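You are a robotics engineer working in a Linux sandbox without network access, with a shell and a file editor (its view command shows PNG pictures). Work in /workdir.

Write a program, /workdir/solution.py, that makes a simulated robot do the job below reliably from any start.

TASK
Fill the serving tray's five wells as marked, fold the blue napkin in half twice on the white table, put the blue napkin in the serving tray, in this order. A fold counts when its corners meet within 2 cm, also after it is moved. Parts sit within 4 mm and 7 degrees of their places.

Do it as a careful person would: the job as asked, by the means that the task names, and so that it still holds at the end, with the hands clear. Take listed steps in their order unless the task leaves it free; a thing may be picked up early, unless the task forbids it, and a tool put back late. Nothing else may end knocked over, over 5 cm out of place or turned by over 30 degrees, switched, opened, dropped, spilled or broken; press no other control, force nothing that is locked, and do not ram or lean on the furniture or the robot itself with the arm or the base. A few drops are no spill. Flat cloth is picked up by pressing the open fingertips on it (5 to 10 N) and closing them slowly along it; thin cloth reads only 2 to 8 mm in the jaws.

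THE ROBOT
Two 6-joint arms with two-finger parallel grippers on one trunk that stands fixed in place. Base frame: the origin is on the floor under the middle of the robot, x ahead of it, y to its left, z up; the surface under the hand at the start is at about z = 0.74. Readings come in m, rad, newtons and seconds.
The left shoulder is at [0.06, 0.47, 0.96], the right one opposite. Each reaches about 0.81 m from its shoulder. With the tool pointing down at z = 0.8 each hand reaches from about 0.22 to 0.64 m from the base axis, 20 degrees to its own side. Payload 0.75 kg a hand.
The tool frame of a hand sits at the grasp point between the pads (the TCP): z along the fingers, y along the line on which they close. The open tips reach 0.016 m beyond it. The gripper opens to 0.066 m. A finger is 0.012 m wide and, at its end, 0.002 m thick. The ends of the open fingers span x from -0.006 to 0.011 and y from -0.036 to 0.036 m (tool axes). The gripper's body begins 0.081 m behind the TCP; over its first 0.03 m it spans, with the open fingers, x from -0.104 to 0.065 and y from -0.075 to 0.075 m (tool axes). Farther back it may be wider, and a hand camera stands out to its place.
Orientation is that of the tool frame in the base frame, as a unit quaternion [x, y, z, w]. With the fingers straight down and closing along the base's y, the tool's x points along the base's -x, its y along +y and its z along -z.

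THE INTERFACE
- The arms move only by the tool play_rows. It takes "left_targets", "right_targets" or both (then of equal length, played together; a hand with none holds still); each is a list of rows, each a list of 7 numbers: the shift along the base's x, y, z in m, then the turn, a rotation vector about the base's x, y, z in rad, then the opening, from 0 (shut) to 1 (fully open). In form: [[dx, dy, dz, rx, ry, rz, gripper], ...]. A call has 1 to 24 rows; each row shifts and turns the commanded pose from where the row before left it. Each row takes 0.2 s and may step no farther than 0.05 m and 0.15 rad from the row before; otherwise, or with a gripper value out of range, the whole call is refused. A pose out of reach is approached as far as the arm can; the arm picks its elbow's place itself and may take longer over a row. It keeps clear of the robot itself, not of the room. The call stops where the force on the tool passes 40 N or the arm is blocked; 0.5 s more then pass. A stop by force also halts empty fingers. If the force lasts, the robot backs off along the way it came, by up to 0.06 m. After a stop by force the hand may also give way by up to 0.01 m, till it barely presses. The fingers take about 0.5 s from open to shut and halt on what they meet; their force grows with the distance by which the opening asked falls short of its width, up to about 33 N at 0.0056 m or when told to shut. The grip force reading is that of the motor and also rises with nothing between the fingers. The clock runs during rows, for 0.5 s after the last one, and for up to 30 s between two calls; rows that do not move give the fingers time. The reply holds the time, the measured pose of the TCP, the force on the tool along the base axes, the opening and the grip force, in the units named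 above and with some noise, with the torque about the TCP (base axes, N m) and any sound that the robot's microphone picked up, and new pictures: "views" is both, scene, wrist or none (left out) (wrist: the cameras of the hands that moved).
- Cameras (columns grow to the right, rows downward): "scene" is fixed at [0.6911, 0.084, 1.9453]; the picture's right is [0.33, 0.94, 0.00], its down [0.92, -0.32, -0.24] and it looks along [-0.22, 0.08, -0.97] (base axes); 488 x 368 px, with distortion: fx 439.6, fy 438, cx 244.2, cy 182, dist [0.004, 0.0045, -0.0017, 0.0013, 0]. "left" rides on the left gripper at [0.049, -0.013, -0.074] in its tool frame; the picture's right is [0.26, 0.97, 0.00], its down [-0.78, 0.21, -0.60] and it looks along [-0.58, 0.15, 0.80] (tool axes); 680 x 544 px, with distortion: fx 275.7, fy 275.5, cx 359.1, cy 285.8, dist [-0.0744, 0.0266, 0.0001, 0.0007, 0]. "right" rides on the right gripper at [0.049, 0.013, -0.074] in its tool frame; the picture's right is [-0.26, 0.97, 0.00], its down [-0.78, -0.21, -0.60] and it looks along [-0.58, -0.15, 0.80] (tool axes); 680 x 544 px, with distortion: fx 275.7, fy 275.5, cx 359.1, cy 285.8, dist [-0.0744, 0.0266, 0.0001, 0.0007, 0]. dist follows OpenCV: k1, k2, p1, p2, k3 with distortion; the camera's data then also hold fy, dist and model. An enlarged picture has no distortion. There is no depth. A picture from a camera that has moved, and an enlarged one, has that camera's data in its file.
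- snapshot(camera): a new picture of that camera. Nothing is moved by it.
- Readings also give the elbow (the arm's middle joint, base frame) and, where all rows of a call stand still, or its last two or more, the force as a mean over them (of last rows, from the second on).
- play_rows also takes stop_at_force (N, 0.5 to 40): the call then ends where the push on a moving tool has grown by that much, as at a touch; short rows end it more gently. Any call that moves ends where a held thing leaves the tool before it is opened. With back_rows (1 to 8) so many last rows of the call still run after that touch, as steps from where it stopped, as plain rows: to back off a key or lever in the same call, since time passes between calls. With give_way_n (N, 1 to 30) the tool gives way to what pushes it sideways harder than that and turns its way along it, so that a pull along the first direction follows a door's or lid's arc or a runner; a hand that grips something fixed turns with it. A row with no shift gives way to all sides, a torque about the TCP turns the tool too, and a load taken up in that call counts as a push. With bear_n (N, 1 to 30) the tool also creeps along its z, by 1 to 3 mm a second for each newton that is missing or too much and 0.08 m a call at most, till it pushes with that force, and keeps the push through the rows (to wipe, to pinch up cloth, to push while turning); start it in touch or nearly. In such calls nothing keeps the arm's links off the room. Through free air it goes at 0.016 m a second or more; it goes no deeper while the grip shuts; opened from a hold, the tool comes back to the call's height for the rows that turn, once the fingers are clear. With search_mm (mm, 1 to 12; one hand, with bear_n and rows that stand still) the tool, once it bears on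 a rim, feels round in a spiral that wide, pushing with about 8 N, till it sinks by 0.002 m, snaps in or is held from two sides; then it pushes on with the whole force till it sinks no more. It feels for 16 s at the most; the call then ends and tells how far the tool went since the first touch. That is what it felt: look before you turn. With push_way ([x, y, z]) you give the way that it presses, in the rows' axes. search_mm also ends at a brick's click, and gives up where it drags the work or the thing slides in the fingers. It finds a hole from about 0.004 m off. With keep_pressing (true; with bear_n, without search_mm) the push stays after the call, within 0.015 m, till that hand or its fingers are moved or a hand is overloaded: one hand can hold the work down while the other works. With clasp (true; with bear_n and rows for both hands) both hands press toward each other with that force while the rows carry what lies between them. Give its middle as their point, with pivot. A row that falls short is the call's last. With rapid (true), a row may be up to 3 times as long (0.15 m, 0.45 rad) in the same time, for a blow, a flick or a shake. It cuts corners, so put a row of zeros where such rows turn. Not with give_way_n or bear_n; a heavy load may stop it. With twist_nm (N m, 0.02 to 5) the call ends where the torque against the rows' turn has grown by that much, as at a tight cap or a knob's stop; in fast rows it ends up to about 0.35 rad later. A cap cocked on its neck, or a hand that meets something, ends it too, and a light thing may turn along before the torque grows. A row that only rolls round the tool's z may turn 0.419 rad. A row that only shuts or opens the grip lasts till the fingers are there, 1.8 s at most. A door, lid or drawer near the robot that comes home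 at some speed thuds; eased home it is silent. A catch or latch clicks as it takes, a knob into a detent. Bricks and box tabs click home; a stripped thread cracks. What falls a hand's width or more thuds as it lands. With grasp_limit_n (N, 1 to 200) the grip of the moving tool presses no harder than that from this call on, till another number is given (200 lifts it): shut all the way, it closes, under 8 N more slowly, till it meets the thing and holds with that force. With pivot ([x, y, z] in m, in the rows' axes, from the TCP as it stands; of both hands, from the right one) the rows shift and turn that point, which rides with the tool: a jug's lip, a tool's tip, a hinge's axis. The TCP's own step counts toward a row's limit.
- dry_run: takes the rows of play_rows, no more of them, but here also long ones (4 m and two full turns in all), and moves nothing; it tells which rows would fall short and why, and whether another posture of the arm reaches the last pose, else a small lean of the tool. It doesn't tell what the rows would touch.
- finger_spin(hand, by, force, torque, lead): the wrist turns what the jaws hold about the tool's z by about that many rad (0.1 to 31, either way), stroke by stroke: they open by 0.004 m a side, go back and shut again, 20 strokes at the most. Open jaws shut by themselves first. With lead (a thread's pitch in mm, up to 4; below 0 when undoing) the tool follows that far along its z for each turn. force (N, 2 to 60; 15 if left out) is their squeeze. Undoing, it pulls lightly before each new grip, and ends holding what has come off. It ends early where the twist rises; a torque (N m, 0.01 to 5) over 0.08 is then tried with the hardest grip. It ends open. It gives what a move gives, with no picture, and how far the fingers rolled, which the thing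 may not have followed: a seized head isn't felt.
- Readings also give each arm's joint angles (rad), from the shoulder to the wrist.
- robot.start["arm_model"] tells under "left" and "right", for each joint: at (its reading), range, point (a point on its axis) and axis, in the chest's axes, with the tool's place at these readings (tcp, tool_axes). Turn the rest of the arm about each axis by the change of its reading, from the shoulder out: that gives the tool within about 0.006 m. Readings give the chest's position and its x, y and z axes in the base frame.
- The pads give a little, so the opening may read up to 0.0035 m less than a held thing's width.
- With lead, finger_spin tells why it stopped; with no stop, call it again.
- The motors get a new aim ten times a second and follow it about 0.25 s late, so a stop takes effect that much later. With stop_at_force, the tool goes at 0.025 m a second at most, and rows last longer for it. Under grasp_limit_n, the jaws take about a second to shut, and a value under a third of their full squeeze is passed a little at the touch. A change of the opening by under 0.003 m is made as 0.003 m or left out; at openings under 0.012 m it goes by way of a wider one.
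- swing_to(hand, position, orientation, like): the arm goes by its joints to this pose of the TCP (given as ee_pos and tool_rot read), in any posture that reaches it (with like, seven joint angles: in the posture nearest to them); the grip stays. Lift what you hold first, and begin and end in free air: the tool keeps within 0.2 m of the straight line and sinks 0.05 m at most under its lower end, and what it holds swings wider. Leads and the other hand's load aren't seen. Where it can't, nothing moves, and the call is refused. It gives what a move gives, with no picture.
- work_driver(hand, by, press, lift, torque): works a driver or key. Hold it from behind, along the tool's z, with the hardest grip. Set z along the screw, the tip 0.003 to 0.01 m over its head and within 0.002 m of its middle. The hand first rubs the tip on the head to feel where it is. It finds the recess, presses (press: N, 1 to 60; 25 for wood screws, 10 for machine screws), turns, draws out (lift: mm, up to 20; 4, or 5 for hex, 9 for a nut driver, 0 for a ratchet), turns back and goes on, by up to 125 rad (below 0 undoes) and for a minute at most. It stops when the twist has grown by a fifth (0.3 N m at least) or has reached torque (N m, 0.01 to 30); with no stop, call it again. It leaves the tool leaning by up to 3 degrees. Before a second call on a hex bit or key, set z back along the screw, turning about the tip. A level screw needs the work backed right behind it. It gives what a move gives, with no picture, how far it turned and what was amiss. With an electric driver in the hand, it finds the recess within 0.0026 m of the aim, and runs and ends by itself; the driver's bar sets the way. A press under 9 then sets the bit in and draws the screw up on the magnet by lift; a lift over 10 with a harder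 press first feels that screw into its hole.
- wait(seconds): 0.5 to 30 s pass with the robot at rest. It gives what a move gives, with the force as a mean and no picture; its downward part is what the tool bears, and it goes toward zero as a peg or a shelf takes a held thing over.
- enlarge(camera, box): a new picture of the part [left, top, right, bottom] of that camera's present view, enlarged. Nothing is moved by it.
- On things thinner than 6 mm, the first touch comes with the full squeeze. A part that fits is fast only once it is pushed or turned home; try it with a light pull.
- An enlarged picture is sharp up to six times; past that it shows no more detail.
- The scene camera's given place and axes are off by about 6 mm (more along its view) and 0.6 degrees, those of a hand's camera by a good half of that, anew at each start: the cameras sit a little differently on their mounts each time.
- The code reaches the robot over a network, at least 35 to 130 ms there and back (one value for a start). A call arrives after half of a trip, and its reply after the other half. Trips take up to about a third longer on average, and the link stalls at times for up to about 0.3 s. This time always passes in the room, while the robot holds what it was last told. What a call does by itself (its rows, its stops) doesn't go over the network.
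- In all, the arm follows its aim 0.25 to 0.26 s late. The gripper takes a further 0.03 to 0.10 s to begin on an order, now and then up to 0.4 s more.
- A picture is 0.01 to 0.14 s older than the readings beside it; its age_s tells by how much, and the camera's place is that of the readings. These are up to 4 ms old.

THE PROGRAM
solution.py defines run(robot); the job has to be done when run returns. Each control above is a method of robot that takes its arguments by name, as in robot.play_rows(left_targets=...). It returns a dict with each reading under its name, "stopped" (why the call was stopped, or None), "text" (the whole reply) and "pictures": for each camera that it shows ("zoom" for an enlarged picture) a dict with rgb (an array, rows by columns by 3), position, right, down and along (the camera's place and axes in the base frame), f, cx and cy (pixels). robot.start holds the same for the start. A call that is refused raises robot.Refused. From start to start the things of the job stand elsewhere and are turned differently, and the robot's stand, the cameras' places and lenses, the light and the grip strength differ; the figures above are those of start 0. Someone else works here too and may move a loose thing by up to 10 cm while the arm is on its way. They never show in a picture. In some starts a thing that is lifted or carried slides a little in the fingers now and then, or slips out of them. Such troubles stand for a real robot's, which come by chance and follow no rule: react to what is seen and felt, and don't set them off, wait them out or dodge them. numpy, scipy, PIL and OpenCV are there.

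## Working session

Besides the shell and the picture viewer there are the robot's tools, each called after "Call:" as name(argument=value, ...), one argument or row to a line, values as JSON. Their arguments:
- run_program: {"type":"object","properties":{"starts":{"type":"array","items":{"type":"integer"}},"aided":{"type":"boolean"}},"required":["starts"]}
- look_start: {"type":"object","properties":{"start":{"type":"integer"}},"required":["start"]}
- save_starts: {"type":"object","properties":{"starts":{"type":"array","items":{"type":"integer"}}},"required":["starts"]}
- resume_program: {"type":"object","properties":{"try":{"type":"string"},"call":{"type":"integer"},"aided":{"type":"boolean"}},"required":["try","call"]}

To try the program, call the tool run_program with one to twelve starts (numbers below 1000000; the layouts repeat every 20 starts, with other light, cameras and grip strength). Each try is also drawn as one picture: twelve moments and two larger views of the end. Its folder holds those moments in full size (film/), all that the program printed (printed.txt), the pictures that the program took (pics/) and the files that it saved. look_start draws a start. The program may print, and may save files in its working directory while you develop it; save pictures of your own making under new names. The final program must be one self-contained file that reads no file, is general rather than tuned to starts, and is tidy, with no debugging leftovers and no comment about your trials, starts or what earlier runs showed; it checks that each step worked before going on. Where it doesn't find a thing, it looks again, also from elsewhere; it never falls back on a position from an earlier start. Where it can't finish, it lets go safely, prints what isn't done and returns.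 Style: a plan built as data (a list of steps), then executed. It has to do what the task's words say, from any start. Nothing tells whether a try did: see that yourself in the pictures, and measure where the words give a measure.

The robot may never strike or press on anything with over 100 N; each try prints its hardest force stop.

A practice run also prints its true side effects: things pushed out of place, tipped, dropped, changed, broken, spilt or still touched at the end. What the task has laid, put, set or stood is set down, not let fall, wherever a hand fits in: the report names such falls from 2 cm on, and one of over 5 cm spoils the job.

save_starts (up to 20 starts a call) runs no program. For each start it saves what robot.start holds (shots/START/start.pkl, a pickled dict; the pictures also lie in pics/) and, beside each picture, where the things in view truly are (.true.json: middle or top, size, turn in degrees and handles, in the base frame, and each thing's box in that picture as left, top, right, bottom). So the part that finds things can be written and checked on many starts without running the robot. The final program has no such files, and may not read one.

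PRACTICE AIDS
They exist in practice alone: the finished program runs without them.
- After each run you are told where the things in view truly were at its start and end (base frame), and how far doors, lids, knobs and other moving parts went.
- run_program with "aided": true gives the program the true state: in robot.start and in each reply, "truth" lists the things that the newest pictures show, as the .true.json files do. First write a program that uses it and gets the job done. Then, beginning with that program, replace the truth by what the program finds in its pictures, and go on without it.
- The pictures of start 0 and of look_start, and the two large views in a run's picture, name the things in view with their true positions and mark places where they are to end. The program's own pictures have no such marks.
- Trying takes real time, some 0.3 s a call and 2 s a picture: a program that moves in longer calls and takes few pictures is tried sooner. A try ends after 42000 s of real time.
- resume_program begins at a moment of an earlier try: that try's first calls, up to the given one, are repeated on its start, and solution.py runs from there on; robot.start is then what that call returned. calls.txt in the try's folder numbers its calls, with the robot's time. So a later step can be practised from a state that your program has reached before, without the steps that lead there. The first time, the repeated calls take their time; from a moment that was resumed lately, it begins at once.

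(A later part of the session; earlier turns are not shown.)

```bash
cd /workdir; cat src/c_cloth_see.py src/z_dev.py; cat dev/cq.py dev/cr.py dev/b.py
```

```text
# ---------------------------------------------------------------- seeing the napkin

CHECK_LOOK = (0.85, 0.52, 0.17, 0.25)
CHECK_PITCH, STRIPE, CHECKS = 0.0603, 0.0133, 6
HALF_SIDE = CHECKS * CHECK_PITCH / 2
WORK_AREA = ((0.16, -0.42), (0.86, 0.62))


class Map:
    """A picture redrawn as seen from straight above, on a level plane; rows run along x and columns along y."""

    def __init__(self, view, low, high, height, cell=0.001):
        self.low, self.cell, self.height = np.array(low[:2], float), cell, height
        axes = [np.arange(a, b, cell) for a, b in zip(low[:2], high[:2])]
        self.points = grid(*axes, [height]).reshape(len(axes[0]), len(axes[1]), 3)
        pixels = view.project(self.points)
        self.seen = view.sees(pixels, 0)
        self.rgb = view.colour(pixels, 0.5) * self.seen[..., None]
        bright = self.rgb[self.seen] if self.seen.any() else np.ones((1, 3))
        self.white = np.median(bright[bright.min(1) >= np.percentile(bright.min(1), 85)], 0)
        self.shade = self.rgb / np.maximum(self.white, 1)

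    def place(self, columns_rows):
        cells = np.asarray(columns_rows, float).reshape(-1, 2)[:, ::-1]
        return np.c_[self.low + cells * self.cell, np.full(len(cells), self.height)]

    def cells(self, points):
        return ((np.asarray(points)[..., :2] - self.low) / self.cell)[..., ::-1]

    def blueness(self):
        red, _, blue = np.moveaxis(self.shade, -1, 0)
        return (blue - red) / (blue + red + 0.1)


def check_edges(plan):
    """The outlines of the napkin's dark squares."""
    dark = plan.blueness() > 0.27
    red = cv2.GaussianBlur(plan.shade[..., 0], (0, 0), 0.8)
    slope = np.stack(np.gradient(cv2.GaussianBlur(red, (0, 0), 1.2))[::-1], -1)
    edges = Edges()
    for outline in cv2.findContours(dark.astype(np.uint8), cv2.RETR_LIST, cv2.CHAIN_APPROX_NONE)[0]:
        if cv2.contourArea(outline) * plan.cell ** 2 < 4e-4:
            continue
        cells = outline[::8, 0].astype(np.float32)
        outward = unit(sample(slope, cells))
        offsets = np.arange(-4, 4.1, 0.25)
        rise = np.maximum(np.gradient(sample(red, cells[:, None] + outward[:, None] * offsets[:, None]), axis=1), 0)
        weights = np.maximum(rise - 0.5 * rise.max(1, keepdims=True), 0) + 1e-9
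        cells = cells + outward * ((weights * offsets).sum(1) / weights.sum(1))[:, None]
        across = np.c_[outward[:, ::-1], np.zeros(len(cells))]
        edges += Edges(plan.place(cells), np.cross(UP, across), [CHECK_LOOK] * len(cells))[rise.sum(1) > 0.2]
    return edges


def flat(point, yaw):
    """A frame on the table."""
    return pose([point[0], point[1], TABLE_Z], turn(UP * yaw))


def on_table(points):
    return points * [1, 1, 0] + UP * TABLE_Z


def rigid_fit(points, places):
    """The level shift and turn that take the points closest to the places."""
    a, b = points - points.mean(0), places - places.mean(0)
    rotation = turn(UP * np.arctan2(np.cross(a, b)[:, 2].sum(), (a * b)[:, :2].sum()))
    return pose(places.mean(0) - rotation @ points.mean(0), rotation)


class Cloth:
    """What a picture shows of the napkin: its outline, the middles of its whole dark squares, and their edges."""

    def __init__(self, view, height, area):
        self.plan = plan = Map(view, *area, height)
        self.blue = blue = cv2.GaussianBlur(plan.blueness(), (0, 0), 1.0) * (plan.shade[..., 2] > 0.3)
        squares = cv2.morphologyEx((blue > 0.27).astype(np.uint8), cv2.MORPH_OPEN, np.ones((5, 5)))
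        near_squares = cv2.dilate(squares, np.ones((45, 45)))
        cloth = cv2.morphologyEx((blue > 0.045) * near_squares, cv2.MORPH_CLOSE, np.ones((5, 5)))
        labels, count = ndimage.label(cv2.morphologyEx(cloth, cv2.MORPH_OPEN, np.ones((3, 3))))
        darks = ndimage.sum(blue > 0.27, labels, np.arange(count + 1))
        if darks[1:].max(initial=0) * plan.cell ** 2 < 0.003:
            raise Trouble("the napkin is not in sight")
        mask = ndimage.binary_fill_holes(labels == 1 + darks[1:].argmax())
        contours, _ = cv2.findContours(mask.astype(np.uint8), cv2.RETR_EXTERNAL, cv2.CHAIN_APPROX_NONE)
        self.outline = plan.place(contours[0])
        self.edges = check_edges(plan)
        red = cv2.GaussianBlur(plan.shade[..., 0], (0, 0), 0.8)
        dark = mask & (red < (np.median(red[mask & (blue > 0.27)]) + np.median(red[mask & (blue < 0.2)])) / 2)
        dark = cv2.morphologyEx(dark.astype(np.uint8), cv2.MORPH_OPEN, np.ones((7, 7)))
        _, _, stats, middles = cv2.connectedComponentsWithStats(dark)
        sizes = stats[:, cv2.CC_STAT_AREA] * (plan.cell / (CHECK_PITCH - STRIPE)) ** 2
        self.squares = plan.place(middles[(sizes > 0.8) & (sizes < 1.25)])

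    def box(self):
        """The frame of the smallest rectangle round the outline, turned by 45 degrees at most, and its sides."""
        corners = cv2.boxPoints(cv2.minAreaRect(self.outline[:, :2].astype(np.float32)))
        frame = flat(corners.mean(0), wrap(4 * heading(corners[1] - corners[0])) / 4)
        return frame, np.ptp(apply(inverse(frame), self.outline), axis=0)[:2]

    def border(self, point, outward, width=0.015):
        """The outline's outermost place on the line through the point."""
        offsets = self.outline - point
        reach = offsets[abs(offsets @ np.cross(UP, outward)) < width] @ outward
        if not len(reach):
            raise Trouble("the napkin's border is hidden")
        return point + outward * np.median(reach[reach > reach.max() - 0.006])

    def blueness_at(self, points):
        return sample(self.blue, self.plan.cells(points))

    def lightness_at(self, points):
        return sample(self.plan.shade, self.plan.cells(points)).min(-1)


class Weave:
    """The napkin's own shape, taken while it lies open: where its threads run, in a frame at its middle.

    Once it is folded, the frame is that of the layer which was last seen on top.
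    """

    def __init__(self):
        self.frame, self.threads, self.squares, self.weights = np.eye(4), None, None, None

    def learn(self, cloth):
        frame, _ = cloth.box()
        if len(cloth.squares) < 30:
            raise Trouble("the napkin is not seen lying open")
        local = apply(inverse(frame), cloth.squares)[:, :2]
        index = np.round((local - (local.min(0) + local.max(0)) / 2) / CHECK_PITCH - 0.5) + 0.5
        self.threads = np.c_[index * CHECK_PITCH, np.zeros(len(index))]
        for axis, way in enumerate(np.eye(3)[:2]):
            beyond = [cloth.squares[index[:, axis] * side > 2] + side * CHECK_PITCH / 2 * frame[:3, axis]
                      for side in (-1, 1)]
            low, high = (np.median(cloth.blueness_at(points)) for points in beyond)
            self.threads += np.sign(low - high) * STRIPE / 2 * way
        self.frame = rigid_fit(self.threads, cloth.squares)
        self.squares = apply(inverse(self.frame), cloth.squares)
        nearness = self.nearness(self.threads)
        self.weights = np.linalg.solve(nearness + 0.01 * np.eye(len(nearness)), self.squares - self.threads)

    def nearness(self, threads):
        distances = np.linalg.norm(np.reshape(threads, (-1, 1, 3)) - self.threads, axis=2)
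        return np.exp(-0.5 * (distances / 0.08) ** 2)

    def at(self, along, across):
        """Where the point lies that is that far from the middle, counted along the threads."""
        threads = np.stack(np.broadcast_arrays(along, across, 0.0), -1)
        return on_table(apply(self.frame, threads + (self.nearness(threads) @ self.weights).reshape(threads.shape)))

    def follow(self, cloth, guess, uppermost):
        """Finds the frame of the part that is uppermost (a test on thread places), from a guess."""
        own = self.squares[uppermost(self.threads)]
        for reach in (0.029, 0.015, 0.006):
            distances = np.linalg.norm(apply(guess, own)[:, None] - cloth.squares, axis=2)
            matched = distances.min(1, initial=1) < reach
            if matched.sum() < max(2, len(own) / 2):
                raise Trouble("the napkin's top layer does not lie flat")
            guess = rigid_fit(own[matched], cloth.squares[distances.argmin(1)[matched]])
        self.frame = guess


def see_napkin(body, height):
    """The napkin in an enlarged scene picture, taken to lie at this height over the table."""
    outline = Cloth(body.scene_view(), TABLE_Z + height, WORK_AREA).outline[:, :2]
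    middle, half = (outline.min(0) + outline.max(0)) / 2, np.maximum(np.ptp(outline, axis=0) / 2 + 0.04, 0.2)
    view = body.scene_view(grid(*np.transpose([middle - half, middle + half]), [TABLE_Z]))
    return Cloth(view, TABLE_Z + height, (middle - half - 0.05, middle + half + 0.05))


# ---- development aids
import time, os, pickle
np.set_printoptions(precision=1, suppress=True, linewidth=200)
T0 = time.time()
CALLS = [0]
TRUTH = {}
LOG = open("log.txt", "w") if "runs" in os.getcwd() else None
def say(*a): print(*a, file=LOG, flush=True)
def note(*a): say("   ", *a)
def trace(body, reply, plans):
    odd = [l for l in reply["text"].split("\n") if not l.startswith(("left_", "right_", "chest", "t:")) and "joints allow" not in l]
    o = f'[{CALLS[0]}] t={reply["t"]:.1f} ({time.time()-T0:.0f})'
    for arm in plans: o += f' | {arm.name[0]} {1e3*arm.tool[:3,3]} e{1e3*gap(arm.aim,arm.reading)[:3]} F{arm.force.round()} w{1e3*arm.width:.1f}'
    say(o, *odd, reply["stopped"] or "")
class Spy:
    def __init__(s, robot):
        s._r = robot; s.start = robot.start; s.Refused = robot.Refused; s.log = [("start", {}, robot.start)]; s._see(robot.start)
    def _see(s, r):
        seen = set()
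        for t in r.get("truth") or []:
            if t["name"] not in seen: TRUTH[t["name"]] = t; seen.add(t["name"])
    def __getattr__(s, name):
        def call(**k):
            r = getattr(s._r, name)(**k); CALLS[0] += 1; s._see(r)
            if LOG: pickle.dump((name, k, {a: b for a, b in r.items() if a != "pictures"}), open("calls.pkl", "ab"))
            return r
        return call
def keep(kind, view, part, top, across=None, path="kept.pkl"):
    if LOG or path != "kept.pkl": pickle.dump(dict(kind=kind, call=CALLS[0], part=part.name, camera=view.camera.copy(), top=top, across=across, hidden=cv2.imencode(".png", view.hidden)[1], truth=next((t for n, t in TRUTH.items() if part.name in n and "label" not in n and "well" not in n and "tilt" in t), None)), open(path, "ab"))
def nap(tag=""):
    t = TRUTH.get("blue napkin")
    if t is None: return
    c = np.array(t["own_corners"]); d = lambda i, j: round(1e3 * np.linalg.norm(c[i] - c[j]))
    say("    NAPKIN", tag, (1e3 * c).round().astype(int).tolist(), t["top_z"], t["lies_open"], "d03 d12 d01 d23 d02 d13", d(0, 3), d(1, 2), d(0, 1), d(2, 3), d(0, 2), d(1, 3)); return c
def start_number():
    import re
    return int(re.search(r"start(\d+)", os.getcwd()).group(1))
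V = {}
SEEN = [np.eye(3)[:2]]
def corners(): return np.array(TRUTH["blue napkin"]["own_corners"])
def seen_corners():
    c = corners(); return np.c_[np.c_[c[:, :2], np.ones(4)] @ SEEN[0].T, c[:, 2]]
def similar(a, b):
    a, b = a @ [1, 1j], b @ [1, 1j]; k = np.vdot(a - a.mean(), b - b.mean()) / np.vdot(a - a.mean(), a - a.mean()); t = b.mean() - k * a.mean()
    return np.array([[k.real, -k.imag, t.real], [k.imag, k.real, t.imag]])
def map_truth(weave):
    if not TRUTH: return
    seen = weave.at(HALF_SIDE * np.array([-1, -1, 1, 1]), HALF_SIDE * np.array([1, -1, -1, 1]))[:, :2]
    SEEN[0] = similar(corners()[:, :2], seen)
    note("truth map residual", 1e3 * (seen_corners()[:, :2] - seen).ravel())
def ints(x): return np.round(1e3 * np.asarray(x)).astype(int).tolist()
def state(tag, arm, goal, frame):
    if not TRUTH: return
    axes = frame[:3, :3].T
    say("AT", tag, "tip off", ints(axes @ (lower_tip(arm) - goal)), "corners from goal", ints((seen_corners() - on_table(goal)) @ axes.T), "top", TRUTH["blue napkin"]["top_z"], "w", round(1e3 * arm.width, 1))
def spread(tag, frame=np.eye(4)):
    if not TRUTH: return
    c = seen_corners(); w = np.linalg.norm(c[:, None] - c, axis=2).max()
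    say("SPREAD", tag, round(1e3 * w), ints((c - on_table(c[1:3].mean(0))) @ frame[:3, :3]), "at", ints(c[1:3].mean(0)[:2]), "top", TRUTH["blue napkin"]["top_z"], TRUTH["blue napkin"]["lies_open"])
def hands(body):
    B = np.r_[HAND_BOXES, [[[-0.027, -0.06, -0.068], [0.027, 0.06, -0.04]]]]; P = np.concatenate([grid(*np.linspace(lo, hi, 5).T) for lo, hi in B]); a, b = body.left.tool, body.right.tool
    note("hands", round(1e3 * min(box_distance(apply(inverse(a) @ b, P), B), box_distance(apply(inverse(b) @ a, P), B))), ints(apply(b, TIP) - apply(a, TIP)), np.degrees(body.left.angles[3:]).round(), np.degrees(body.right.angles[3:]).round())
def run(robot):
    try: trial(robot)
    except Trouble as t: say("TROUBLE", t)
    except Exception:
        import traceback; say("CRASH", traceback.format_exc())
        if LOG is None: raise
class Keeper(pickle.Pickler):
    def persistent_id(s, o):
        if isinstance(o, Spy): return "robot"
        if isinstance(o, Part): return "part:" + o.name
        if isinstance(o, type) and globals().get(o.__name__) is o and o.__module__ == Part.__module__: return "class:" + o.__name__
def checkpoint(path, index, body, tray, weave):
    body.overview._blurred = {}
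    with open(path, "wb") as f: Keeper(f).dump((index, body, tray, weave, SEEN[0], CALLS[0], dict(TRUTH)))
def restore(path, spy):
    class Loader(pickle.Unpickler):
        def persistent_load(s, p):
            return spy if p == "robot" else next(x for x in PARTS if x.name == p[5:]) if p.startswith("part:") else globals()[p[6:]]
    index, body, tray, weave, SEEN[0], CALLS[0], truth = Loader(open(path, "rb")).load()
    TRUTH.update(truth)
    return index, body, tray, weave
def drive(robot, variant, skip=lambda step: False):
    """The whole plan, or a queued job (dev/jobs/START_*.json: run, call, V, do) from a checkpoint."""
    import glob, json
    s = start_number(); spy = Spy(robot); plan = make_plan(); first = 0; job = None
    V.update(json.load(open("/workdir/dev/V.json")))
    if robot.start["t"] > 0:
        for f in sorted(glob.glob(f"/workdir/dev/jobs/{s}_*.json")):
            try: os.rename(f, f + ".taken"); job = json.load(open(f + ".taken")); break
            except OSError: pass
        first, body, tray, weave = restore(f"/workdir/runs/{job['run']}_start{s}/ck_{job['call']}.pkl", spy)
        plan = [step._replace(things=(weave,)) if step.things and isinstance(step.things[0], Weave) else step for step in plan]
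        V.update(job["V"]); say("JOB", job)
        if job.get("do"): return globals()[job["do"]](body, tray, weave)
    else:
        if LOG: pickle.dump(robot.start, open("start.pkl", "wb"))
        body, tray, weave = Body(spy), Tray(), plan[6].things[0]; V.update(variant(s))
    say("VARIANT", V)
    for index, step in list(enumerate(plan))[first:(job or {}).get("until")]:
        if not job and skip(step): continue
        say("STEP", step.what, CALLS[0])
        if LOG and not job: checkpoint(f"ck_{CALLS[0]}.pkl", index, body, tray, weave)
        try: step.action(body, tray, *step.things)
        except Trouble as t:
            if step.action is not fill_well: raise
            say("TROUBLE", t)
    say("DONE")
"""queue carry jobs: cq.py RUN_START,... variant ..."""
import sys, json, time, re
for a in sys.argv[1].split(','):
    run,s=a.split('_'); call=int(re.findall(r'STEP lay the napkin in the tray (\d+)',open(f'/workdir/runs/{run}_start{s}/log.txt').read())[-1]); print(f'{run}_start{s}',call,'x',len(sys.argv[2:]))
    for name in sys.argv[2:]:
        V={'kind':name}
        for o in name.split('+'): k,_,x=o.partition('='); V[k]=float(x) if x else 1
        json.dump({'run':run,'call':call,'V':V,'do':'carry_trial'},open(f'/workdir/dev/jobs/{s}_{time.time():.4f}.json','w')); time.sleep(0.002)
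import sys,glob,re,os
for d in sorted(glob.glob('/workdir/runs/*')):
    n=os.path.basename(d)
    if n[:3].isdigit() and int(n[:3])>=int(sys.argv[1]) and os.path.exists(d+'/log.txt'):
        t=open(d+'/log.txt').read()
        if 'JOB' in t: print(n[:12].replace('_start',' '),*([x.replace(',','') for x in re.findall(r'RESULT (.*)',t)] or re.findall(r"'kind': '(\S+)'",t)[:1]+re.findall(r'TROUBLE.*|CRASH[\s\S]*',t)))
"""batch summary: b.py RUN..."""
import sys,re,glob,ast
for run in sys.argv[1:]:
  for d in sorted(glob.glob(f'/workdir/runs/{run}_start*'),key=lambda x:int(x.split('start')[-1])):
    t=open(d+'/log.txt').read(); s=d.split('start')[-1]
    def sp(tag):
        m=re.findall(r'SPREAD '+tag+r' (\d+) (\[\[.*?\]\])',t)
        if not m: return '-'
        c=ast.literal_eval(m[-1][1]); return f"{m[-1][0]:>3} ({c[0][0]:3d},{c[0][1]:3d} {c[3][0]:3d},{c[3][1]:3d} |{c[1][1]})"
    k=re.search(r"'kind': '(\S+)'",t); w=re.findall(r'closed left.*WIDTH (\S+)',t[t.rfind('STEP lay the'):])
    turn=re.findall(r'CORNER.* turn (\S+)',t)
    print(s,k and k.group(1),'f1',sp('fold1')[4:],'turn',*turn[-1:],'rest',sp('left off'),'w',*w,'END',sp('END'),*re.findall(r'TROUBLE.*|CRASH.*',t))
```

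```bash
cd /workdir; cat src/b_arm.py
```

```text
# ---------------------------------------------------------------- the arms

FULL_OPENING, THINNEST_HOLD = 0.066, 0.0009
TIP = np.array([0.0035, 0.0, 0.016])
FINGER_OUTLINE = np.array([[0.01593, 0.01748, -0.02], [0.00856, 0.0005, 0.01757],
                           [-0.00134, 0.00007, 0.01647], [-0.02433, 0.00638, -0.048]])
FINGER_LOOK = (1.0, 0.9, 0.9, 0.0)
MOVING_JOINTS = [0, 1, 3, 4, 5, 6]
LONGEST_SPAN = 0.586


class Trouble(Exception):
    """A step did not work out."""


def finger_outlines(width):
    return [(FINGER_OUTLINE + [0, width / 2, 0]) * [1, side, 1] for side in (-1, 1)]


def finger_edges(width):
    edges = Edges()
    for outline in finger_outlines(width):
        for index, count in enumerate((14, 5, 20)):
            ends = outline[index:index + 2]
            edges += Edges.line(*(ends if outline[0, 1] > 0 else ends[::-1]), FINGER_LOOK, count)
    return edges


class Arm:
    """One arm: its kinematics, and what the pictures have shown of how its tool truly lies.

    The error of the readings is put down to offsets of the six joints, of the tool on the wrist, and of the whole arm
    in the scene camera's frame. Each fitted hand picture refines these offsets.
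    """

    SPREAD = np.r_[0.012, 0.012, 0.015, 0.03, 0.025, 0.04, [0.001] * 3, 0.004, 0.004, 0.01, 0.015, 0.015, 0.002, 0.012]
    UNEXPLAINED = np.r_[[0.001] * 3, [0.003] * 3]

    def __init__(self, name, start):
        self.name, self.hand = name, 1 if name == "right" else -1
        model = start["arm_model"][name]
        chest = pose(start["chest position"], np.array(start["chest axes"]).T)
        self.joint_points = apply(chest, np.array(model["point"])[MOVING_JOINTS])
        self.joint_axes = unit(np.array(model["axis"])[MOVING_JOINTS] @ chest[:3, :3].T)
        self.rest_angles = np.array(model["at"])[MOVING_JOINTS]
        self.limits = np.array(model["range"])[MOVING_JOINTS]
        self.rest_tool = chest @ pose(model["tcp"], Rotation.from_matrix(np.array(model["tool_axes"]).T).as_matrix())
        self.shoulder = self.joint_points[1]
        self.wrist = apply(inverse(self.rest_tool), self.joint_points[4])
        self.offsets = np.zeros(len(self.SPREAD))
        self.covariance = np.diag(self.SPREAD ** 2)
        self.extra = np.zeros(6)
        self.read(start)
        self.senses = np.zeros(6)
        self.restart(nudged(self.reading, 0.85 * self.lead(self.angles)))
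        self.opening = min(self.width, FULL_OPENING)
        self.mount = inverse(self.reading) @ View(start["pictures"][name]).camera
        self.mount_share = 0.5

    def read(self, reply):
        name = self.name
        self.reading = pose(reply[name + "_ee_pos"], Rotation.from_quat(reply[name + "_tool_rot"]).as_matrix())
        self.angles = np.array(reply[name + "_joint angles"])[MOVING_JOINTS]
        self.width = reply[name + "_width"]
        self.force = np.array(reply.get(name + "_mean force", reply[name + "_contact_force"]))  #D

    def restart(self, command):
        """Takes note that the robot holds this command and has come to rest."""
        self.command, self.aim, self.trim = command, self.reading, np.zeros(6)

    def correct(self):
        """Takes what the arm has fallen short of its aim as something to make up for in the next short moves."""
        self.trim, self.aim = self.trim + gap(self.reading, self.aim), self.reading

    def lead(self, angles):
        """How far the command has to be ahead of the reading to make up for weight and for the joints' friction."""
        tool, slopes = self.kinematics(angles)
        lever = -slopes[2] - np.cross(slopes[3:].T, tool[:3, :3] @ self.wrist)[:, 2]
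        sag = [0, 3.02 * lever[1] - 0.23, 0.98 * lever[2] + 0.21, 0, 0.04 - 2.24 * slopes[2, 4], 0]
        slack = np.array([0.25, 0.03 + 1.46 * lever[1], 0.47, 0.12, 0.08, 0.32])
        return slopes @ np.radians(0.9 * slack * self.senses - sag)

    def rows(self, plan, plain):
        """The rows of play_rows for a list of readings with their openings, and the command after each of them.

        Plain rows keep the lead as it is. A row that moves the fingers gets a small shift, or it would wait for them.
        """
        rows, commands, aim, angles, opening = [], [self.command], self.aim, self.angles_for(self.aim), self.opening
        for reading, width in plan:
            if plain:
                command = nudged(reading, gap(self.aim, self.command))
            else:
                before, angles = angles, self.angles_for(reading)
                self.senses = np.clip(self.senses + wrap(angles - before) / 0.001, -1, 1)
                self.trim *= np.exp(-np.linalg.norm(gap(aim, reading)[:3]) / 0.1)
                command = nudged(reading, self.lead(angles) + self.trim)
            step = gap(commands[-1], command)
            if len(plan) > 2 and width != opening and np.linalg.norm(step[:2]) < 0.00095:
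                step[:2] += unit(reading[:2, 0]) * np.copysign(0.001, step[:2] @ reading[:2, 0])
            step /= max(1.0, np.linalg.norm(step[:3]) / 0.0495, np.linalg.norm(step[3:]) / 0.148)
            rows.append([*step.tolist(), float(np.clip(width / FULL_OPENING, 0, 1))])
            commands.append(nudged(commands[-1], step))
            aim, opening = reading, width
        return rows, commands[1:]

    def kinematics(self, angles):
        """The tool's pose at these joint angles, and how it moves with each of them."""
        frame, axes, points = np.eye(4), [], []
        for axis, point, change in zip(self.joint_axes, self.joint_points, angles - self.rest_angles):
            axes.append(frame[:3, :3] @ axis)
            points.append(apply(frame, point))
            rotation = cv2.Rodrigues(axis * change)[0]
            frame = frame @ pose(point - rotation @ point, rotation)
        tool = frame @ self.rest_tool
        return tool, np.r_[np.cross(axes, tool[:3, 3] - points).T, np.transpose(axes)]

    def angles_for(self, tool, wrist=None):
        """The joint angles that give this pose, with the elbow up and the wrist bent down (1), up (-1) or as it is."""
        reach = apply(tool, self.wrist) - self.shoulder
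        rest_reach = self.joint_points[4] - self.shoulder
        swing = wrap(heading(reach) - heading(rest_reach)) * self.joint_axes[0, 2]
        angles = np.r_[self.rest_angles[0] + swing, 0.3, 1.6, 0.0, 1.2, 0.0]
        angles[5] = turn_vector(tool[:3, :3] @ self.kinematics(angles)[0][:3, :3].T) @ self.kinematics(angles)[1][3:, 5]
        for _ in range(14):
            reached, slopes = self.kinematics(angles)
            step = np.linalg.solve(slopes.T @ slopes + 1e-5 * np.eye(6), slopes.T @ gap(reached, tool))
            angles = angles + step / max(1.0, 2.5 * abs(step).max())
            if abs(step).max() < 2e-4:
                break
        if angles[4] * (wrist or self.angles[4]) < 0:
            angles[3:] = angles[3:] * [1, -1, 1] + [np.pi, 0, np.pi]
        return np.r_[angles[:3], wrap(angles[3:])]

    def bring(self, angles, joints, point, target):
        """Changes these three of the angles till the point, given in the tool's frame, is at the target."""
        for _ in range(5):
            tool, slopes = self.kinematics(angles)
            moves = slopes[:3, joints] + np.cross(slopes[3:, joints].T, tool[:3, :3] @ point).T
            missing = target - apply(tool, point)
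            angles[joints] += np.linalg.solve(moves.T @ moves + 1e-5 * np.eye(3), moves.T @ missing)
        return self.kinematics(angles)[0]

    def wrist_way(self, angles, wrist_angles, tips):
        """Readings that take the fingertips through these points while the wrist turns evenly to these angles."""
        angles, way = angles.copy(), []
        for tip, wrist in zip(tips, np.linspace(angles[3:], wrist_angles, len(tips) + 1)[1:]):
            angles[3:] = wrist
            way.append(self.bring(angles, [0, 1, 2], TIP, tip))
        return way

    def way_between(self, start, end, step):
        """Poses on the straight way from after start up to end; a wide turn goes round as the wrist allows."""
        way, angles = [start], [self.angles_for(tool) for tool in (start, end)]
        stages = int(abs(angles[1][5] - angles[0][5]) // 1.8) * 2
        for share in np.arange(1, stages) / max(stages, 1):
            turned = self.kinematics(angles[0] + share * (angles[1] - angles[0]))[0]
            way += straight(way[-1], pose(between(start, end, share)[:3, 3], turned), step)
        return way[1:] + straight(way[-1], end, step)

    def route(self, tools, step):
        """Readings that lead through these true poses."""
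        way = [self.aim]
        for tool in tools:
            way += self.way_between(way[-1], self.reading_for(tool), step)
        return way[1:]

    def span(self, tool):
        """How far the arm is stretched; a wrist below the shoulder counts for more, as the shoulder nears its stop."""
        reach = apply(tool, self.wrist) - self.shoulder - self.shift
        return np.linalg.norm(reach) + 0.28 * max(0.0, -reach[2])

    @property
    def shift(self):
        """Where the base's origin lies by the scene camera's reckoning."""
        return self.offsets[12:15]

    def bearing(self, point):
        return heading(point - self.shoulder)

    def reaches(self, tool, spare=0.0):
        if self.span(tool) > LONGEST_SPAN - spare:
            return False
        angles = self.angles_for(self.reading_for(tool))
        return bool((angles > self.limits[:, 0] + 0.12).all() and (angles < self.limits[:, 1] - 0.12).all())

    def leaning(self, tool, axis=None, spare=0.0):
        """This pose, leant about the fingertips (and about the axis, if given) just enough to be in reach."""
        tip = apply(tool, TIP)
        axis = np.cross(UP, level(self.bearing(tip))) if axis is None else axis
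        options = [nudged(tool, np.r_[0, 0, 0, axis * angle * way], tip)
                   for angle in np.arange(0, 1.0, 0.01) for way in (1, -1)]
        fitting = [option for option in options if self.span(option) <= LONGEST_SPAN - spare]
        return fitting[0] if fitting else min(options, key=self.span)

    def effects(self, reading, angles):
        """How each of the offsets shifts and turns the tool."""
        axes = np.kron(np.eye(2), reading[:3, :3])
        about_up = np.r_[np.cross(UP, reading[:3, 3] - [0.5, 0.1, 0]), UP]
        return np.c_[self.kinematics(angles)[1], axes, np.eye(6)[:, :3], about_up]

    @property
    def tool(self):
        """Where the tool truly is."""
        return nudged(self.reading, self.effects(self.reading, self.angles) @ self.offsets + self.extra)

    @property
    def aim_tool(self):
        """Where the tool would truly be, had it reached its aim."""
        return nudged(self.tool, gap(self.reading, self.aim))

    def reading_for(self, tool, wrist=None):
        """The reading at which the tool truly has this pose."""
        error = self.effects(tool, self.angles_for(tool, wrist)) @ self.offsets + self.extra
        return nudged(tool, -error)

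    def find_mount(self, view):
        """Finds where the hand camera sits on the tool from the outline of the fingers."""
        edges = finger_edges(self.width)
        across, along = np.arange(-0.010, 0.0101, 0.0014), np.arange(-0.018, 0.0181, 0.003)
        shifts = grid(across, across, along) @ self.mount[:3, :3].T
        rough = best_camera(view, edges, self.mount, np.zeros(3), np.c_[shifts, 0 * shifts], 4)
        spread = np.r_[[0.006] * 3, [0.005] * 3]
        fit = Fit(view, lambda x: edges, lambda x: nudged(self.mount, x * spread), gap(self.mount, rough) / spread)
        if fit.share > self.mount_share and fit.count > 40:
            self.mount, self.mount_share = nudged(self.mount, fit.x * spread), fit.share

    def view(self, picture):
        """A hand picture with the camera's true pose as far as known, and the fingers marked as hiding the rest."""
        view = View(picture)
        if self.mount_share < 0.75 and self.width > 0.06:
            self.find_mount(view)
        view.camera = self.tool @ self.mount
        for back, tip, far_tip, root in finger_outlines(self.width):
            outline = np.r_[np.linspace(tip + 1.8 * (back - tip), tip, 8),
                            np.linspace(far_tip, far_tip + 1.3 * (root - far_tip), 8)]
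            pixels = view.project(outline, self.mount)
            border = view.size[0] * (tip[1] > 0)
            rest = [[pixels[-1, 0], 2 * view.size[1]], [border, 2 * view.size[1]], [border, pixels[0, 1]]]
            cv2.fillPoly(view.hidden, [np.r_[pixels, rest].astype(np.int32)], 1)
        view.hidden = cv2.dilate(view.hidden, np.ones((5, 5)))
        return view

    def take_bearings(self, view, edges_from, loose=0.0):
        """Refines the offsets from known edges in a hand picture; edges_from(eye) gives those seen from there.

        The thing with these edges may have slid by about the distance loose. Returns how it has moved, or None if
        the edges are not found.
        """
        effects = self.effects(self.reading, self.angles)
        root = np.linalg.cholesky(self.covariance)
        expected = effects @ self.offsets
        tool = nudged(self.reading, expected)
        slides = loose * np.eye(6)[:, [0, 1, 5]] * [1, 1, 3]
        steps = np.c_[effects @ root, np.diag(self.UNEXPLAINED), slides]
        camera, guess = tool @ self.mount, np.zeros(steps.shape[1])
        edges = edges_from(camera[:3, 3])
        doubt = np.linalg.norm(steps, axis=1)
        rough = camera
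        if doubt[3:].max() > 0.02 or doubt[:3].max() > 0.006:
            shifts, turns = np.arange(-0.036, 0.0361, 0.006), np.arange(-0.12, 0.121, 0.03)
            rough = best_camera(view, edges, camera, tool[:3, 3], grid(shifts, shifts, [0], [0], [0], turns), 5)
        if doubt[3:].max() > 0.012 or doubt[:3].max() > 0.003:
            shifts, turns = np.array([-0.005, 0, 0.005]), np.arange(-0.03, 0.031, 0.015)
            rough = best_camera(view, edges, rough, tool[:3, 3], grid(shifts, shifts, shifts, turns, turns, turns), 3)
            guess = np.linalg.pinv(steps) @ gap(tool, rough @ inverse(self.mount))
        fit = Fit(view, lambda x: edges, lambda x: nudged(self.reading, expected + steps @ x) @ self.mount, guess)
        note("bearings", self.name, fit.count, round(fit.share, 2), round(np.linalg.norm(fit.x), 1), 1e3 * (steps @ fit.x), 1e3 * fit.x[-3:] * loose)
        if fit.count < 25 or fit.share < (0.3 if np.linalg.norm(fit.x) < 2 else 0.55) or np.linalg.norm(fit.x) > 6:
            return None
        size = len(self.offsets)
        self.offsets = self.offsets + root @ fit.x[:size]
        self.covariance = root @ fit.covariance[:size, :size] @ root.T + np.diag((0.01 * self.SPREAD) ** 2)
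        self.extra = self.UNEXPLAINED * fit.x[size:size + 6]
        view.camera = self.tool @ self.mount
        return nudged(np.eye(4), -slides @ fit.x[-3:], self.tool[:3, 3])


def between(start, end, share):
    return nudged(start, share * gap(start, end))


def straight(start, end, step):
    """Poses from after start up to end, no farther apart than step."""
    way = gap(start, end)
    count = int(max(1, np.ceil(np.linalg.norm(way[:3]) / step), np.ceil(np.linalg.norm(way[3:]) / 0.14)))
    return [nudged(start, way * (index + 1) / count) for index in range(count)]


def raised(tool, height):
    return pose(tool[:3, 3] + UP * height, tool)


def tip_at(point, axes):
    """The tool pose that puts the middle between the fingertips at this point."""
    return pose(point - axes[:3, :3] @ TIP, axes)


class Body:
    """The robot: moves its arms to true poses and takes its pictures."""

    def __init__(self, robot):
        self.robot = robot
        self.arms = {name: Arm(name, robot.start) for name in HANDS}
        self.left, self.right = self.arms["left"], self.arms["right"]
        self.overview = View(robot.start["pictures"]["scene"])
        self.scene_shift = np.zeros(3)
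        self.pictures = {}
        for arm in self.arms.values():
            arm.view(robot.start["pictures"][arm.name])

    def play(self, ways, openings=None, **options):
        """Plays a list of readings for each arm, a row each; returns why the arms stopped early, if they did.

        An arm's opening is one number, reached gradually, or a list with one for each row. Where an arm falls a
        little short of a row, the remaining rows are played all the same.
        """
        count = max(len(way) for way in ways.values())
        plans = {}
        for arm, way in ways.items():
            opening = (openings or {}).get(arm, arm.opening)
            widths = opening if np.ndim(opening) else np.linspace(arm.opening, opening, count + 1)[1:]
            plans[arm] = list(zip(way + way[-1:] * (count - len(way)), widths))
        done = 0
        while done < count:
            last = min(done + 24, count)
            parts = {arm: arm.rows(plan[done:last], "bear_n" in options) for arm, plan in plans.items()}
            reply = self.robot.play_rows(**{arm.name + "_targets": rows for arm, (rows, _) in parts.items()},
                                         **{key: options[key] for key in options if last == count or key != "views"})
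            short = re.search(r"out of reach.*?row (\d+)", reply["text"])
            played = int(short.group(1)) if short else last - done
            done += played
            self.pictures = reply["pictures"]
            for arm in self.arms.values():
                arm.read(reply)
            for arm, plan in plans.items():
                (arm.aim, arm.opening), arm.command = plan[done - 1], parts[arm][1][played - 1]
            trace(self, reply, plans)
            astray = max(np.linalg.norm(gap(arm.reading, arm.aim)[:3]) for arm in plans)
            for arm in plans:
                if reply["stopped"] or "bear_n" in options or f"{arm.name} hand out of" in reply["text"]:
                    arm.restart(arm.reading)
            if reply["stopped"]:
                return reply["stopped"]
            if short and astray > 0.04:
                raise Trouble("a pose is out of the arm's reach")
        return None

    def move(self, goals, openings=None, step=0.04, rest=0, **options):
        """Moves each arm through its true pose or list of them; the arms start together."""
        ways = {arm: arm.route(goal if isinstance(goal, list) else [goal], step) for arm, goal in goals.items()}
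        return self.play({arm: way + way[-1:] * rest for arm, way in ways.items()}, openings, **options)

    def glide(self, arm, tools, step, **options):
        """Moves through true poses near the straight wrist, in more rows where the joints have to turn fast."""
        coarse = [arm.aim] + arm.route(tools, step)
        changes = abs(np.diff([arm.angles_for(tool) for tool in coarse], axis=0)).max(1)
        way = [between(start, end, share) for start, end, change in zip(coarse, coarse[1:], changes)
               for share in np.linspace(0, 1, int(min(5, change // 0.22 + 1)) + 1)[1:]]
        stopped = self.play({arm: way + way[-1:]}, **options)
        arm.correct()
        return stopped

    def swing(self, arm, reading, wrist):
        """Goes by the joints to a reading, with the wrist bent down (1) or up (-1); by stages if that is refused."""
        start, end = arm.angles, arm.angles_for(reading, wrist)
        try:
            if start[4] < -0.6 and V.pop("stages", 0): raise self.robot.Refused("test")  #D
            self.swing_joints(arm, end)
        except self.robot.Refused:
            for angles in np.linspace(start, end, 4)[1:]:
                self.swing_joints(arm, angles)
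        if arm.angles[4] * wrist < 0:
            raise Trouble("the wrist did not turn over")

    def swing_joints(self, arm, angles):
        arm.senses = np.clip(arm.senses + (angles - arm.angles) / 0.001, -1, 1)
        reading = arm.kinematics(angles)[0]
        command = nudged(reading, arm.lead(angles))
        reply = self.robot.swing_to(hand=arm.name, position=command[:3, 3].tolist(),
                                    orientation=Rotation.from_matrix(command[:3, :3]).as_quat().tolist(),
                                    like=np.insert(angles, 2, 0.0).tolist())
        self.pictures = {}
        arm.read(reply)
        arm.aim = reading
        trace(self, reply, [arm])
        arm.restart(arm.reading if reply["stopped"] else command)
        if reply["stopped"]:
            raise Trouble(f"an arm was stopped on its way ({reply['stopped']})")

    def grip(self, openings, rows=1, **options):
        return self.play({arm: [arm.aim] * rows for arm in openings}, openings, **options)

    def travel(self, goals, openings=None, **options):
        """Moves through free air and notes how far each arm fell short."""
        stopped = self.move(goals, openings, rest=1, **options)
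        if stopped:
            raise Trouble(f"an arm was stopped on its way ({stopped})")
        for arm in goals:
            arm.correct()

    def ease(self, arm, point, target, step=0.006, **options):
        """Brings a point of the tool's frame to a target near by, with the shoulder's lift and the wrist alone.

        The tool tilts a little, but no stiff joint has to turn back against its friction.
        """
        angles, start, shift = arm.angles_for(arm.aim), apply(arm.aim, point), target - apply(arm.aim_tool, point)
        shares = np.linspace(0, 1, int(np.linalg.norm(shift) / step) + 2)[1:]
        way = [arm.bring(angles, [1, 3, 4], point, start + share * shift) for share in shares]
        stopped = self.play({arm: way + way[-1:]}, **options)
        arm.correct()
        return stopped

    def hand_view(self, arm):
        """What the hand camera shows now."""
        if arm.name not in self.pictures:
            self.pictures.update(self.robot.snapshot(camera=arm.name)["pictures"])
        return arm.view(self.pictures[arm.name])

    def scene_view(self, points=None):
        """A new picture from the scene camera, enlarged round the points if there are any."""
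        if points is None:
            view = View(self.robot.snapshot(camera="scene")["pictures"]["scene"])
        else:
            pixels = self.overview.project(points)
            low = np.clip(pixels.min(0), 0, self.overview.size - 20)
            high = np.clip(pixels.max(0), low + 20, self.overview.size)
            view = View(self.robot.enlarge(camera="scene", box=[int(v) for v in (*low, *high)])["pictures"]["zoom"])
        view.camera[:3, 3] += self.scene_shift
        return view
```

```bash
cd /workdir; cat src/a_geom.py | sed -n 1,110p; sed -n 1,140p src/d_tray_see.py
```

```text
"""Fills the serving tray's wells, folds the napkin twice and lays it in the tray."""
import re
from collections import namedtuple
from contextlib import suppress

import cv2
import numpy as np
from scipy import ndimage
from scipy.interpolate import CubicHermiteSpline
from scipy.optimize import least_squares
from scipy.spatial.transform import Rotation

HANDS = ("left", "right")
X, Y, UP = np.eye(3)
TABLE_Z = 0.74


# ---------------------------------------------------------------- geometry

def turn(vector):
    return Rotation.from_rotvec(vector).as_matrix()


def turn_vector(matrix):
    return Rotation.from_matrix(matrix[:3, :3]).as_rotvec()


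def pose(position=(0, 0, 0), axes=None):
    result = np.eye(4)
    result[:3, 3] = position
    if axes is not None:
        result[:3, :3] = axes[:3, :3]
    return result


def inverse(frame):
    return pose(-frame[:3, :3].T @ frame[:3, 3], frame[:3, :3].T)


def apply(frame, points):
    return np.asarray(points, float) @ frame[:3, :3].T + frame[:3, 3]


def nudged(frame, step, pivot=None):
    """The frame shifted by step[:3] and turned by step[3:] about the pivot (default: its origin)."""
    pivot = frame[:3, 3] if pivot is None else pivot
    rotation = turn(step[3:6])
    return pose(pivot + step[:3] + rotation @ (frame[:3, 3] - pivot), rotation @ frame[:3, :3])


def gap(frame, other):
    """The step that takes the frame to the other one."""
    return np.r_[other[:3, 3] - frame[:3, 3], turn_vector(other[:3, :3] @ frame[:3, :3].T)]


def unit(vectors):
    return vectors / (np.linalg.norm(vectors, axis=-1, keepdims=True) + 1e-12)


def heading(vector):
    return np.arctan2(vector[1], vector[0])


def level(angle):
    return np.array([np.cos(angle), np.sin(angle), 0.0])


def wrap(angle):
    return (angle + np.pi) % (2 * np.pi) - np.pi


def pointing_down(yaw, lean=0.0):
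    """Tool axes with the hand camera facing along yaw and the fingers leaning that way."""
    return turn(UP * yaw) @ turn([0, -lean, 0]) @ np.diag([-1.0, 1.0, -1.0])


def grid(*axes):
    return np.stack(np.meshgrid(*axes, indexing="ij"), -1).reshape(-1, len(axes))


# ---------------------------------------------------------------- pictures

class View:
    """A picture together with its lens and the place of its camera."""

    def __init__(self, picture):
        self.rgb = np.asarray(picture["rgb"], np.float32)
        self.size = np.array(self.rgb.shape[1::-1])
        axes = np.stack([picture["right"], picture["down"], picture["along"]], 1)
        self.camera = pose(picture["position"], Rotation.from_matrix(axes).as_matrix())
        self.focal = np.array([picture["f"], picture.get("fy", picture["f"])])
        self.middle = np.array([picture["cx"], picture["cy"]])
        self.dist = np.array(picture.get("dist", np.zeros(5)), float)
        self.hidden = np.zeros(self.rgb.shape[:2], np.uint8)
        self.whites = np.percentile(self.rgb[::4, ::4], 95, axis=(0, 1))
        self.white = self.whites[1]
        self._blurred = {}

    def project(self, points, camera=None):
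        local = apply(inverse(self.camera if camera is None else camera), points)
        return self.pixels(local)

    def pixels(self, local):
        depth = np.maximum(local[..., 2], 0.3 * np.linalg.norm(local, axis=-1))
        x, y = local[..., 0] / depth, local[..., 1] / depth
        k1, k2, p1, p2, k3 = self.dist
        r = x * x + y * y
        gain = 1 + r * (k1 + r * (k2 + r * k3))
        bent = np.stack([x * gain + 2 * p1 * x * y + p2 * (r + 2 * x * x),
                         y * gain + p1 * (r + 2 * y * y) + 2 * p2 * x * y], -1)


# ---------------------------------------------------------------- seeing the tray and its parts

# The tray's frame lies on the table under its middle, with x along the row of wells and y toward that row.
TRAY_HALF = np.array([0.1495, 0.165])
BLOCK_Y, BLOCK_TOP, RIM_TOP, FLOOR_TOP, WELL_FLOOR = 0.075, 0.032, 0.0242, 0.006, 0.018
WELL_Y, LABEL_Y, LABEL_HALF = 0.1283, 0.087, np.array([0.02235, 0.00776])
BAY_MIDDLE, BAY_HALF = np.array([0.0, -0.0415, FLOOR_TOP]), np.array([0.141, 0.115])
TRAY_BOXES = np.array([[[-0.15, 0.073, 0], [0.15, 0.165, BLOCK_TOP]], [[-0.15, -0.165, 0], [0.15, -0.156, RIM_TOP]],
                       [[-0.15, -0.165, 0], [-0.141, 0.075, RIM_TOP]], [[0.141, -0.165, 0], [0.15, 0.075, RIM_TOP]],
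                       [[-0.15, -0.165, 0], [0.15, 0.165, FLOOR_TOP]]])
WELL_LOOK, SIDE_LOOK = (0.45, 0.5, 0.5, 0.0), (0.5, 0.75, 0.9, 0.5)
CORNER_SIGNS = np.array([[-1, -1], [1, -1], [1, 1], [-1, 1]])

# A part's top is a bright ring as wide as its wall, or a cap with holes; hue is log(red / green) and log(blue / green)
# there. It is held depth below its top. Its well lies behind the label with its name, which has the given look.
Part = namedtuple("Part", "name radius foot height wall holes hue contrast depth well_x well_radius label")
GLASS = Part("juice glass", radius=0.028, foot=0.0245, height=0.080, wall=0.0024, holes=0, hue=(0.05, 0.0),
             contrast=0.1, depth=0.009, well_x=-0.11246, well_radius=0.02733, label=(-0.46, -0.77, -0.91, 0.4))
DIP = Part("dip pot", radius=0.025, foot=0.0215, height=0.046, wall=0.003, holes=0, hue=(-0.4, -0.3),
           contrast=0.3, depth=0.003, well_x=-0.04316, well_radius=0.02436, label=(0.09, -0.54, -0.36, 0.25))
BUTTER = Part("butter pot", radius=0.0215, foot=0.018, height=0.042, wall=0.003, holes=0, hue=(0.15, -0.9),
              contrast=0.3, depth=0.003, well_x=0.02012, well_radius=0.02084, label=(-0.64, -0.76, -0.15, 0.35))
SALT = Part("salt shaker", radius=0.013, foot=0.013, height=0.0535, wall=0.0, holes=6, hue=(0.03, 0.0),
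            contrast=0.4, depth=0.011, well_x=0.07341, well_radius=0.01531, label=(-0.69, -0.91, -1.03, 0.45))
PEPPER = Part("pepper shaker", radius=0.013, foot=0.013, height=0.0535, wall=0.0, holes=3, hue=(0.03, 0.0),
              contrast=0.4, depth=0.011, well_x=0.12135, well_radius=0.01518, label=(0.6, 0.43, 0.3, 0.0))
PARTS = (BUTTER, DIP, SALT, PEPPER, GLASS)
HOLE_RING, CAP_RISE = 0.0055, 0.0012
ROLLING_WAYS = np.eye(6)[[0, 1, 5]] * [1, 1, 1, 30, 30, 30]
FAINT_MATCH, LEAST_MATCH, FAIR_MATCH, SURE_MATCH, WHITE_SHARE = 0.22, 0.3, 0.38, 0.68, 0.8


def ring(count):
    angles = np.arange(count) * 2 * np.pi / count
    return np.stack([np.cos(angles), np.sin(angles), 0 * angles], 1)


def standing(part, ground, yaw, slant=0.0):
    """The frame of the part's top when it stands at this point, slanting toward yaw."""
    axes = turn(UP * yaw) @ turn(Y * slant)
    return pose(ground + UP * part.foot * np.sin(slant) + axes[:, 2] * part.height, axes)


def lying(part, ground, yaw):
    """The frame of the part's top when it lies on its side over this point, with its top toward yaw."""
    axes = turn(UP * yaw) @ turn(Y * np.arctan2(part.height, part.radius - part.foot))
    return pose(ground + UP * (part.radius + part.foot) / 2 + axes[:, 2] * part.height / 2, axes)


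def lies(top):
    return top[2, 2] < 0.85


def box_distance(points, boxes):
    beyond = np.maximum(boxes[:, 0] - points[:, None], points[:, None] - boxes[:, 1])
    return np.linalg.norm(np.maximum(beyond, 0), axis=2).min()


def ground_height(points):
    """How high a part stands at these places of the tray's frame: on the table or block, in the bay or a well."""
    on_tray = (abs(points[:, :2]) < TRAY_HALF).all(1)
    in_well = np.min([np.hypot(points[:, 0] - part.well_x, points[:, 1] - WELL_Y) for part in PARTS], 0) < 0.012
    on_block = on_tray & (points[:, 1] > BLOCK_Y)
    return np.select([in_well, on_block, on_tray], [WELL_FLOOR + 0.003, BLOCK_TOP, FLOOR_TOP], 0.0)


def beyond_bay(points):
    """How far these points of the tray's frame lie outside its bay."""
    return (abs(points - BAY_MIDDLE)[..., :2] - BAY_HALF).max(-1)


def propped(part, top, tray):
    """The frame of the lying part's top if, with its foot in the bay, it rests on whatever edge it reaches across."""
    local = inverse(tray) @ top
    foot, yaw = axis_points(part, local)[2], heading(local[:3, 2])
    if beyond_bay(foot) > -0.5 * part.foot:
        return top
    underside = np.linspace([part.foot, 0, -part.height], [part.radius, 0, -0.004], 20)
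    for slant in np.arange(np.arctan2(part.height, part.radius - part.foot), 0.6, -0.035):
        local = standing(part, np.r_[foot[:2], FLOOR_TOP], yaw, slant)
        if box_distance(apply(local, underside), TRAY_BOXES[:4]) > 0:
            break
    return tray @ local


def axis_points(part, top):
    """The top, middle and foot of the part."""
    return apply(top, np.outer([0, -0.5, -1], UP * part.height))


def tray_edges(eye):
    """The tray's edges as seen from this point, all in the tray's frame."""
    edges = Edges()
    for part in PARTS:
        edges += Edges.circle([part.well_x, WELL_Y, BLOCK_TOP], part.well_radius, WELL_LOOK, 24)
        corners = np.c_[[part.well_x, LABEL_Y] + CORNER_SIGNS * LABEL_HALF, [BLOCK_TOP] * 4]
        for index, count in enumerate((11, 4, 11, 4)):
            edges += Edges.line(corners[index], corners[(index + 1) % 4], part.label, count)
    x, y = TRAY_HALF
    corners = np.array([[-x, -y], [x, -y], [x, BLOCK_Y], [x, y], [-x, y], [-x, BLOCK_Y]])
    for start, end in zip(corners, np.roll(corners, -1, 0)):
        facing = np.cross([*(end - start), 0], UP)[:2] @ (eye[:2] - start) > 0
        height = 0 if facing else BLOCK_TOP if min(start[1], end[1]) >= BLOCK_Y else RIM_TOP
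        edges += Edges.line([*start, height], [*end, height], SIDE_LOOK, int(np.linalg.norm(end - start) / 0.008))
    return edges


def spot_tray(view):
    """The tray's frame, roughly: where its brown shape and its two coloured labels match the picture best."""
    plan = Map(view, (0.0, -0.6), (1.1, 0.85), TABLE_Z + RIM_TOP, 0.005)
    red, green, blue = np.moveaxis(np.log(plan.shade + 0.03), -1, 0)
    brown = np.clip((red - blue - 0.15) / 0.15, 0, 1) * (green < -0.6) * (red > green)
    yellow = (green - blue > 0.5) & (green > -0.8)
    layers = np.dstack([brown, blue > -0.4, green - red > 0.25, yellow]).astype(np.float32)
    offsets = np.arange(-48, 49) * plan.cell
    options = []
    for yaw in np.radians(np.arange(0, 360, 4)):
        local = (grid(offsets, offsets, [0]) @ turn(UP * yaw)).reshape(len(offsets), len(offsets), 3)[..., :2]
        beyond = (abs(local) - TRAY_HALF).max(-1)
        labels = [(abs(local - [part.well_x, LABEL_Y]) < LABEL_HALF + 0.002).all(-1) for part in (DIP, BUTTER)]
        shapes = [beyond < 0, (beyond > 0) & (beyond < 0.02), *labels]
        template = np.dstack([shape * weight / shape.sum() for shape, weight in zip(shapes, (3, 1, 0.6, 0.6))])
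        _, score, _, cell = cv2.minMaxLoc(cv2.matchTemplate(layers, template.astype(np.float32), cv2.TM_CCORR))
        options.append((score, yaw, plan.place(np.add(cell, 48))[0]))
    _, yaw, middle = max(options, key=lambda option: option[0])
    return flat(middle, yaw)


def fit_tray(view, frame):
    """The tray's frame from a rough one, and how far the scene camera has to be moved for its size to be right.

    None if the tray is not there.
    """
    camera = inverse(frame) @ view.camera
    edges, shifts = tray_edges(camera[:3, 3]), np.arange(-0.018, 0.0181, 0.003)
    rough = best_camera(view, edges, camera, np.zeros(3), grid(shifts, shifts, [0], [0], [0], 4 * shifts), 3)
    steps = np.c_[np.eye(6)[:, [0, 1, 5]] * [0.01, 0.01, 0.05], np.r_[0.015 * unit(rough[:3, 3]), 0, 0, 0]]
    fit = Fit(view, lambda x: edges, lambda x: nudged(rough, steps @ x, np.zeros(3)), np.zeros(4), (5, 3, 3))
```

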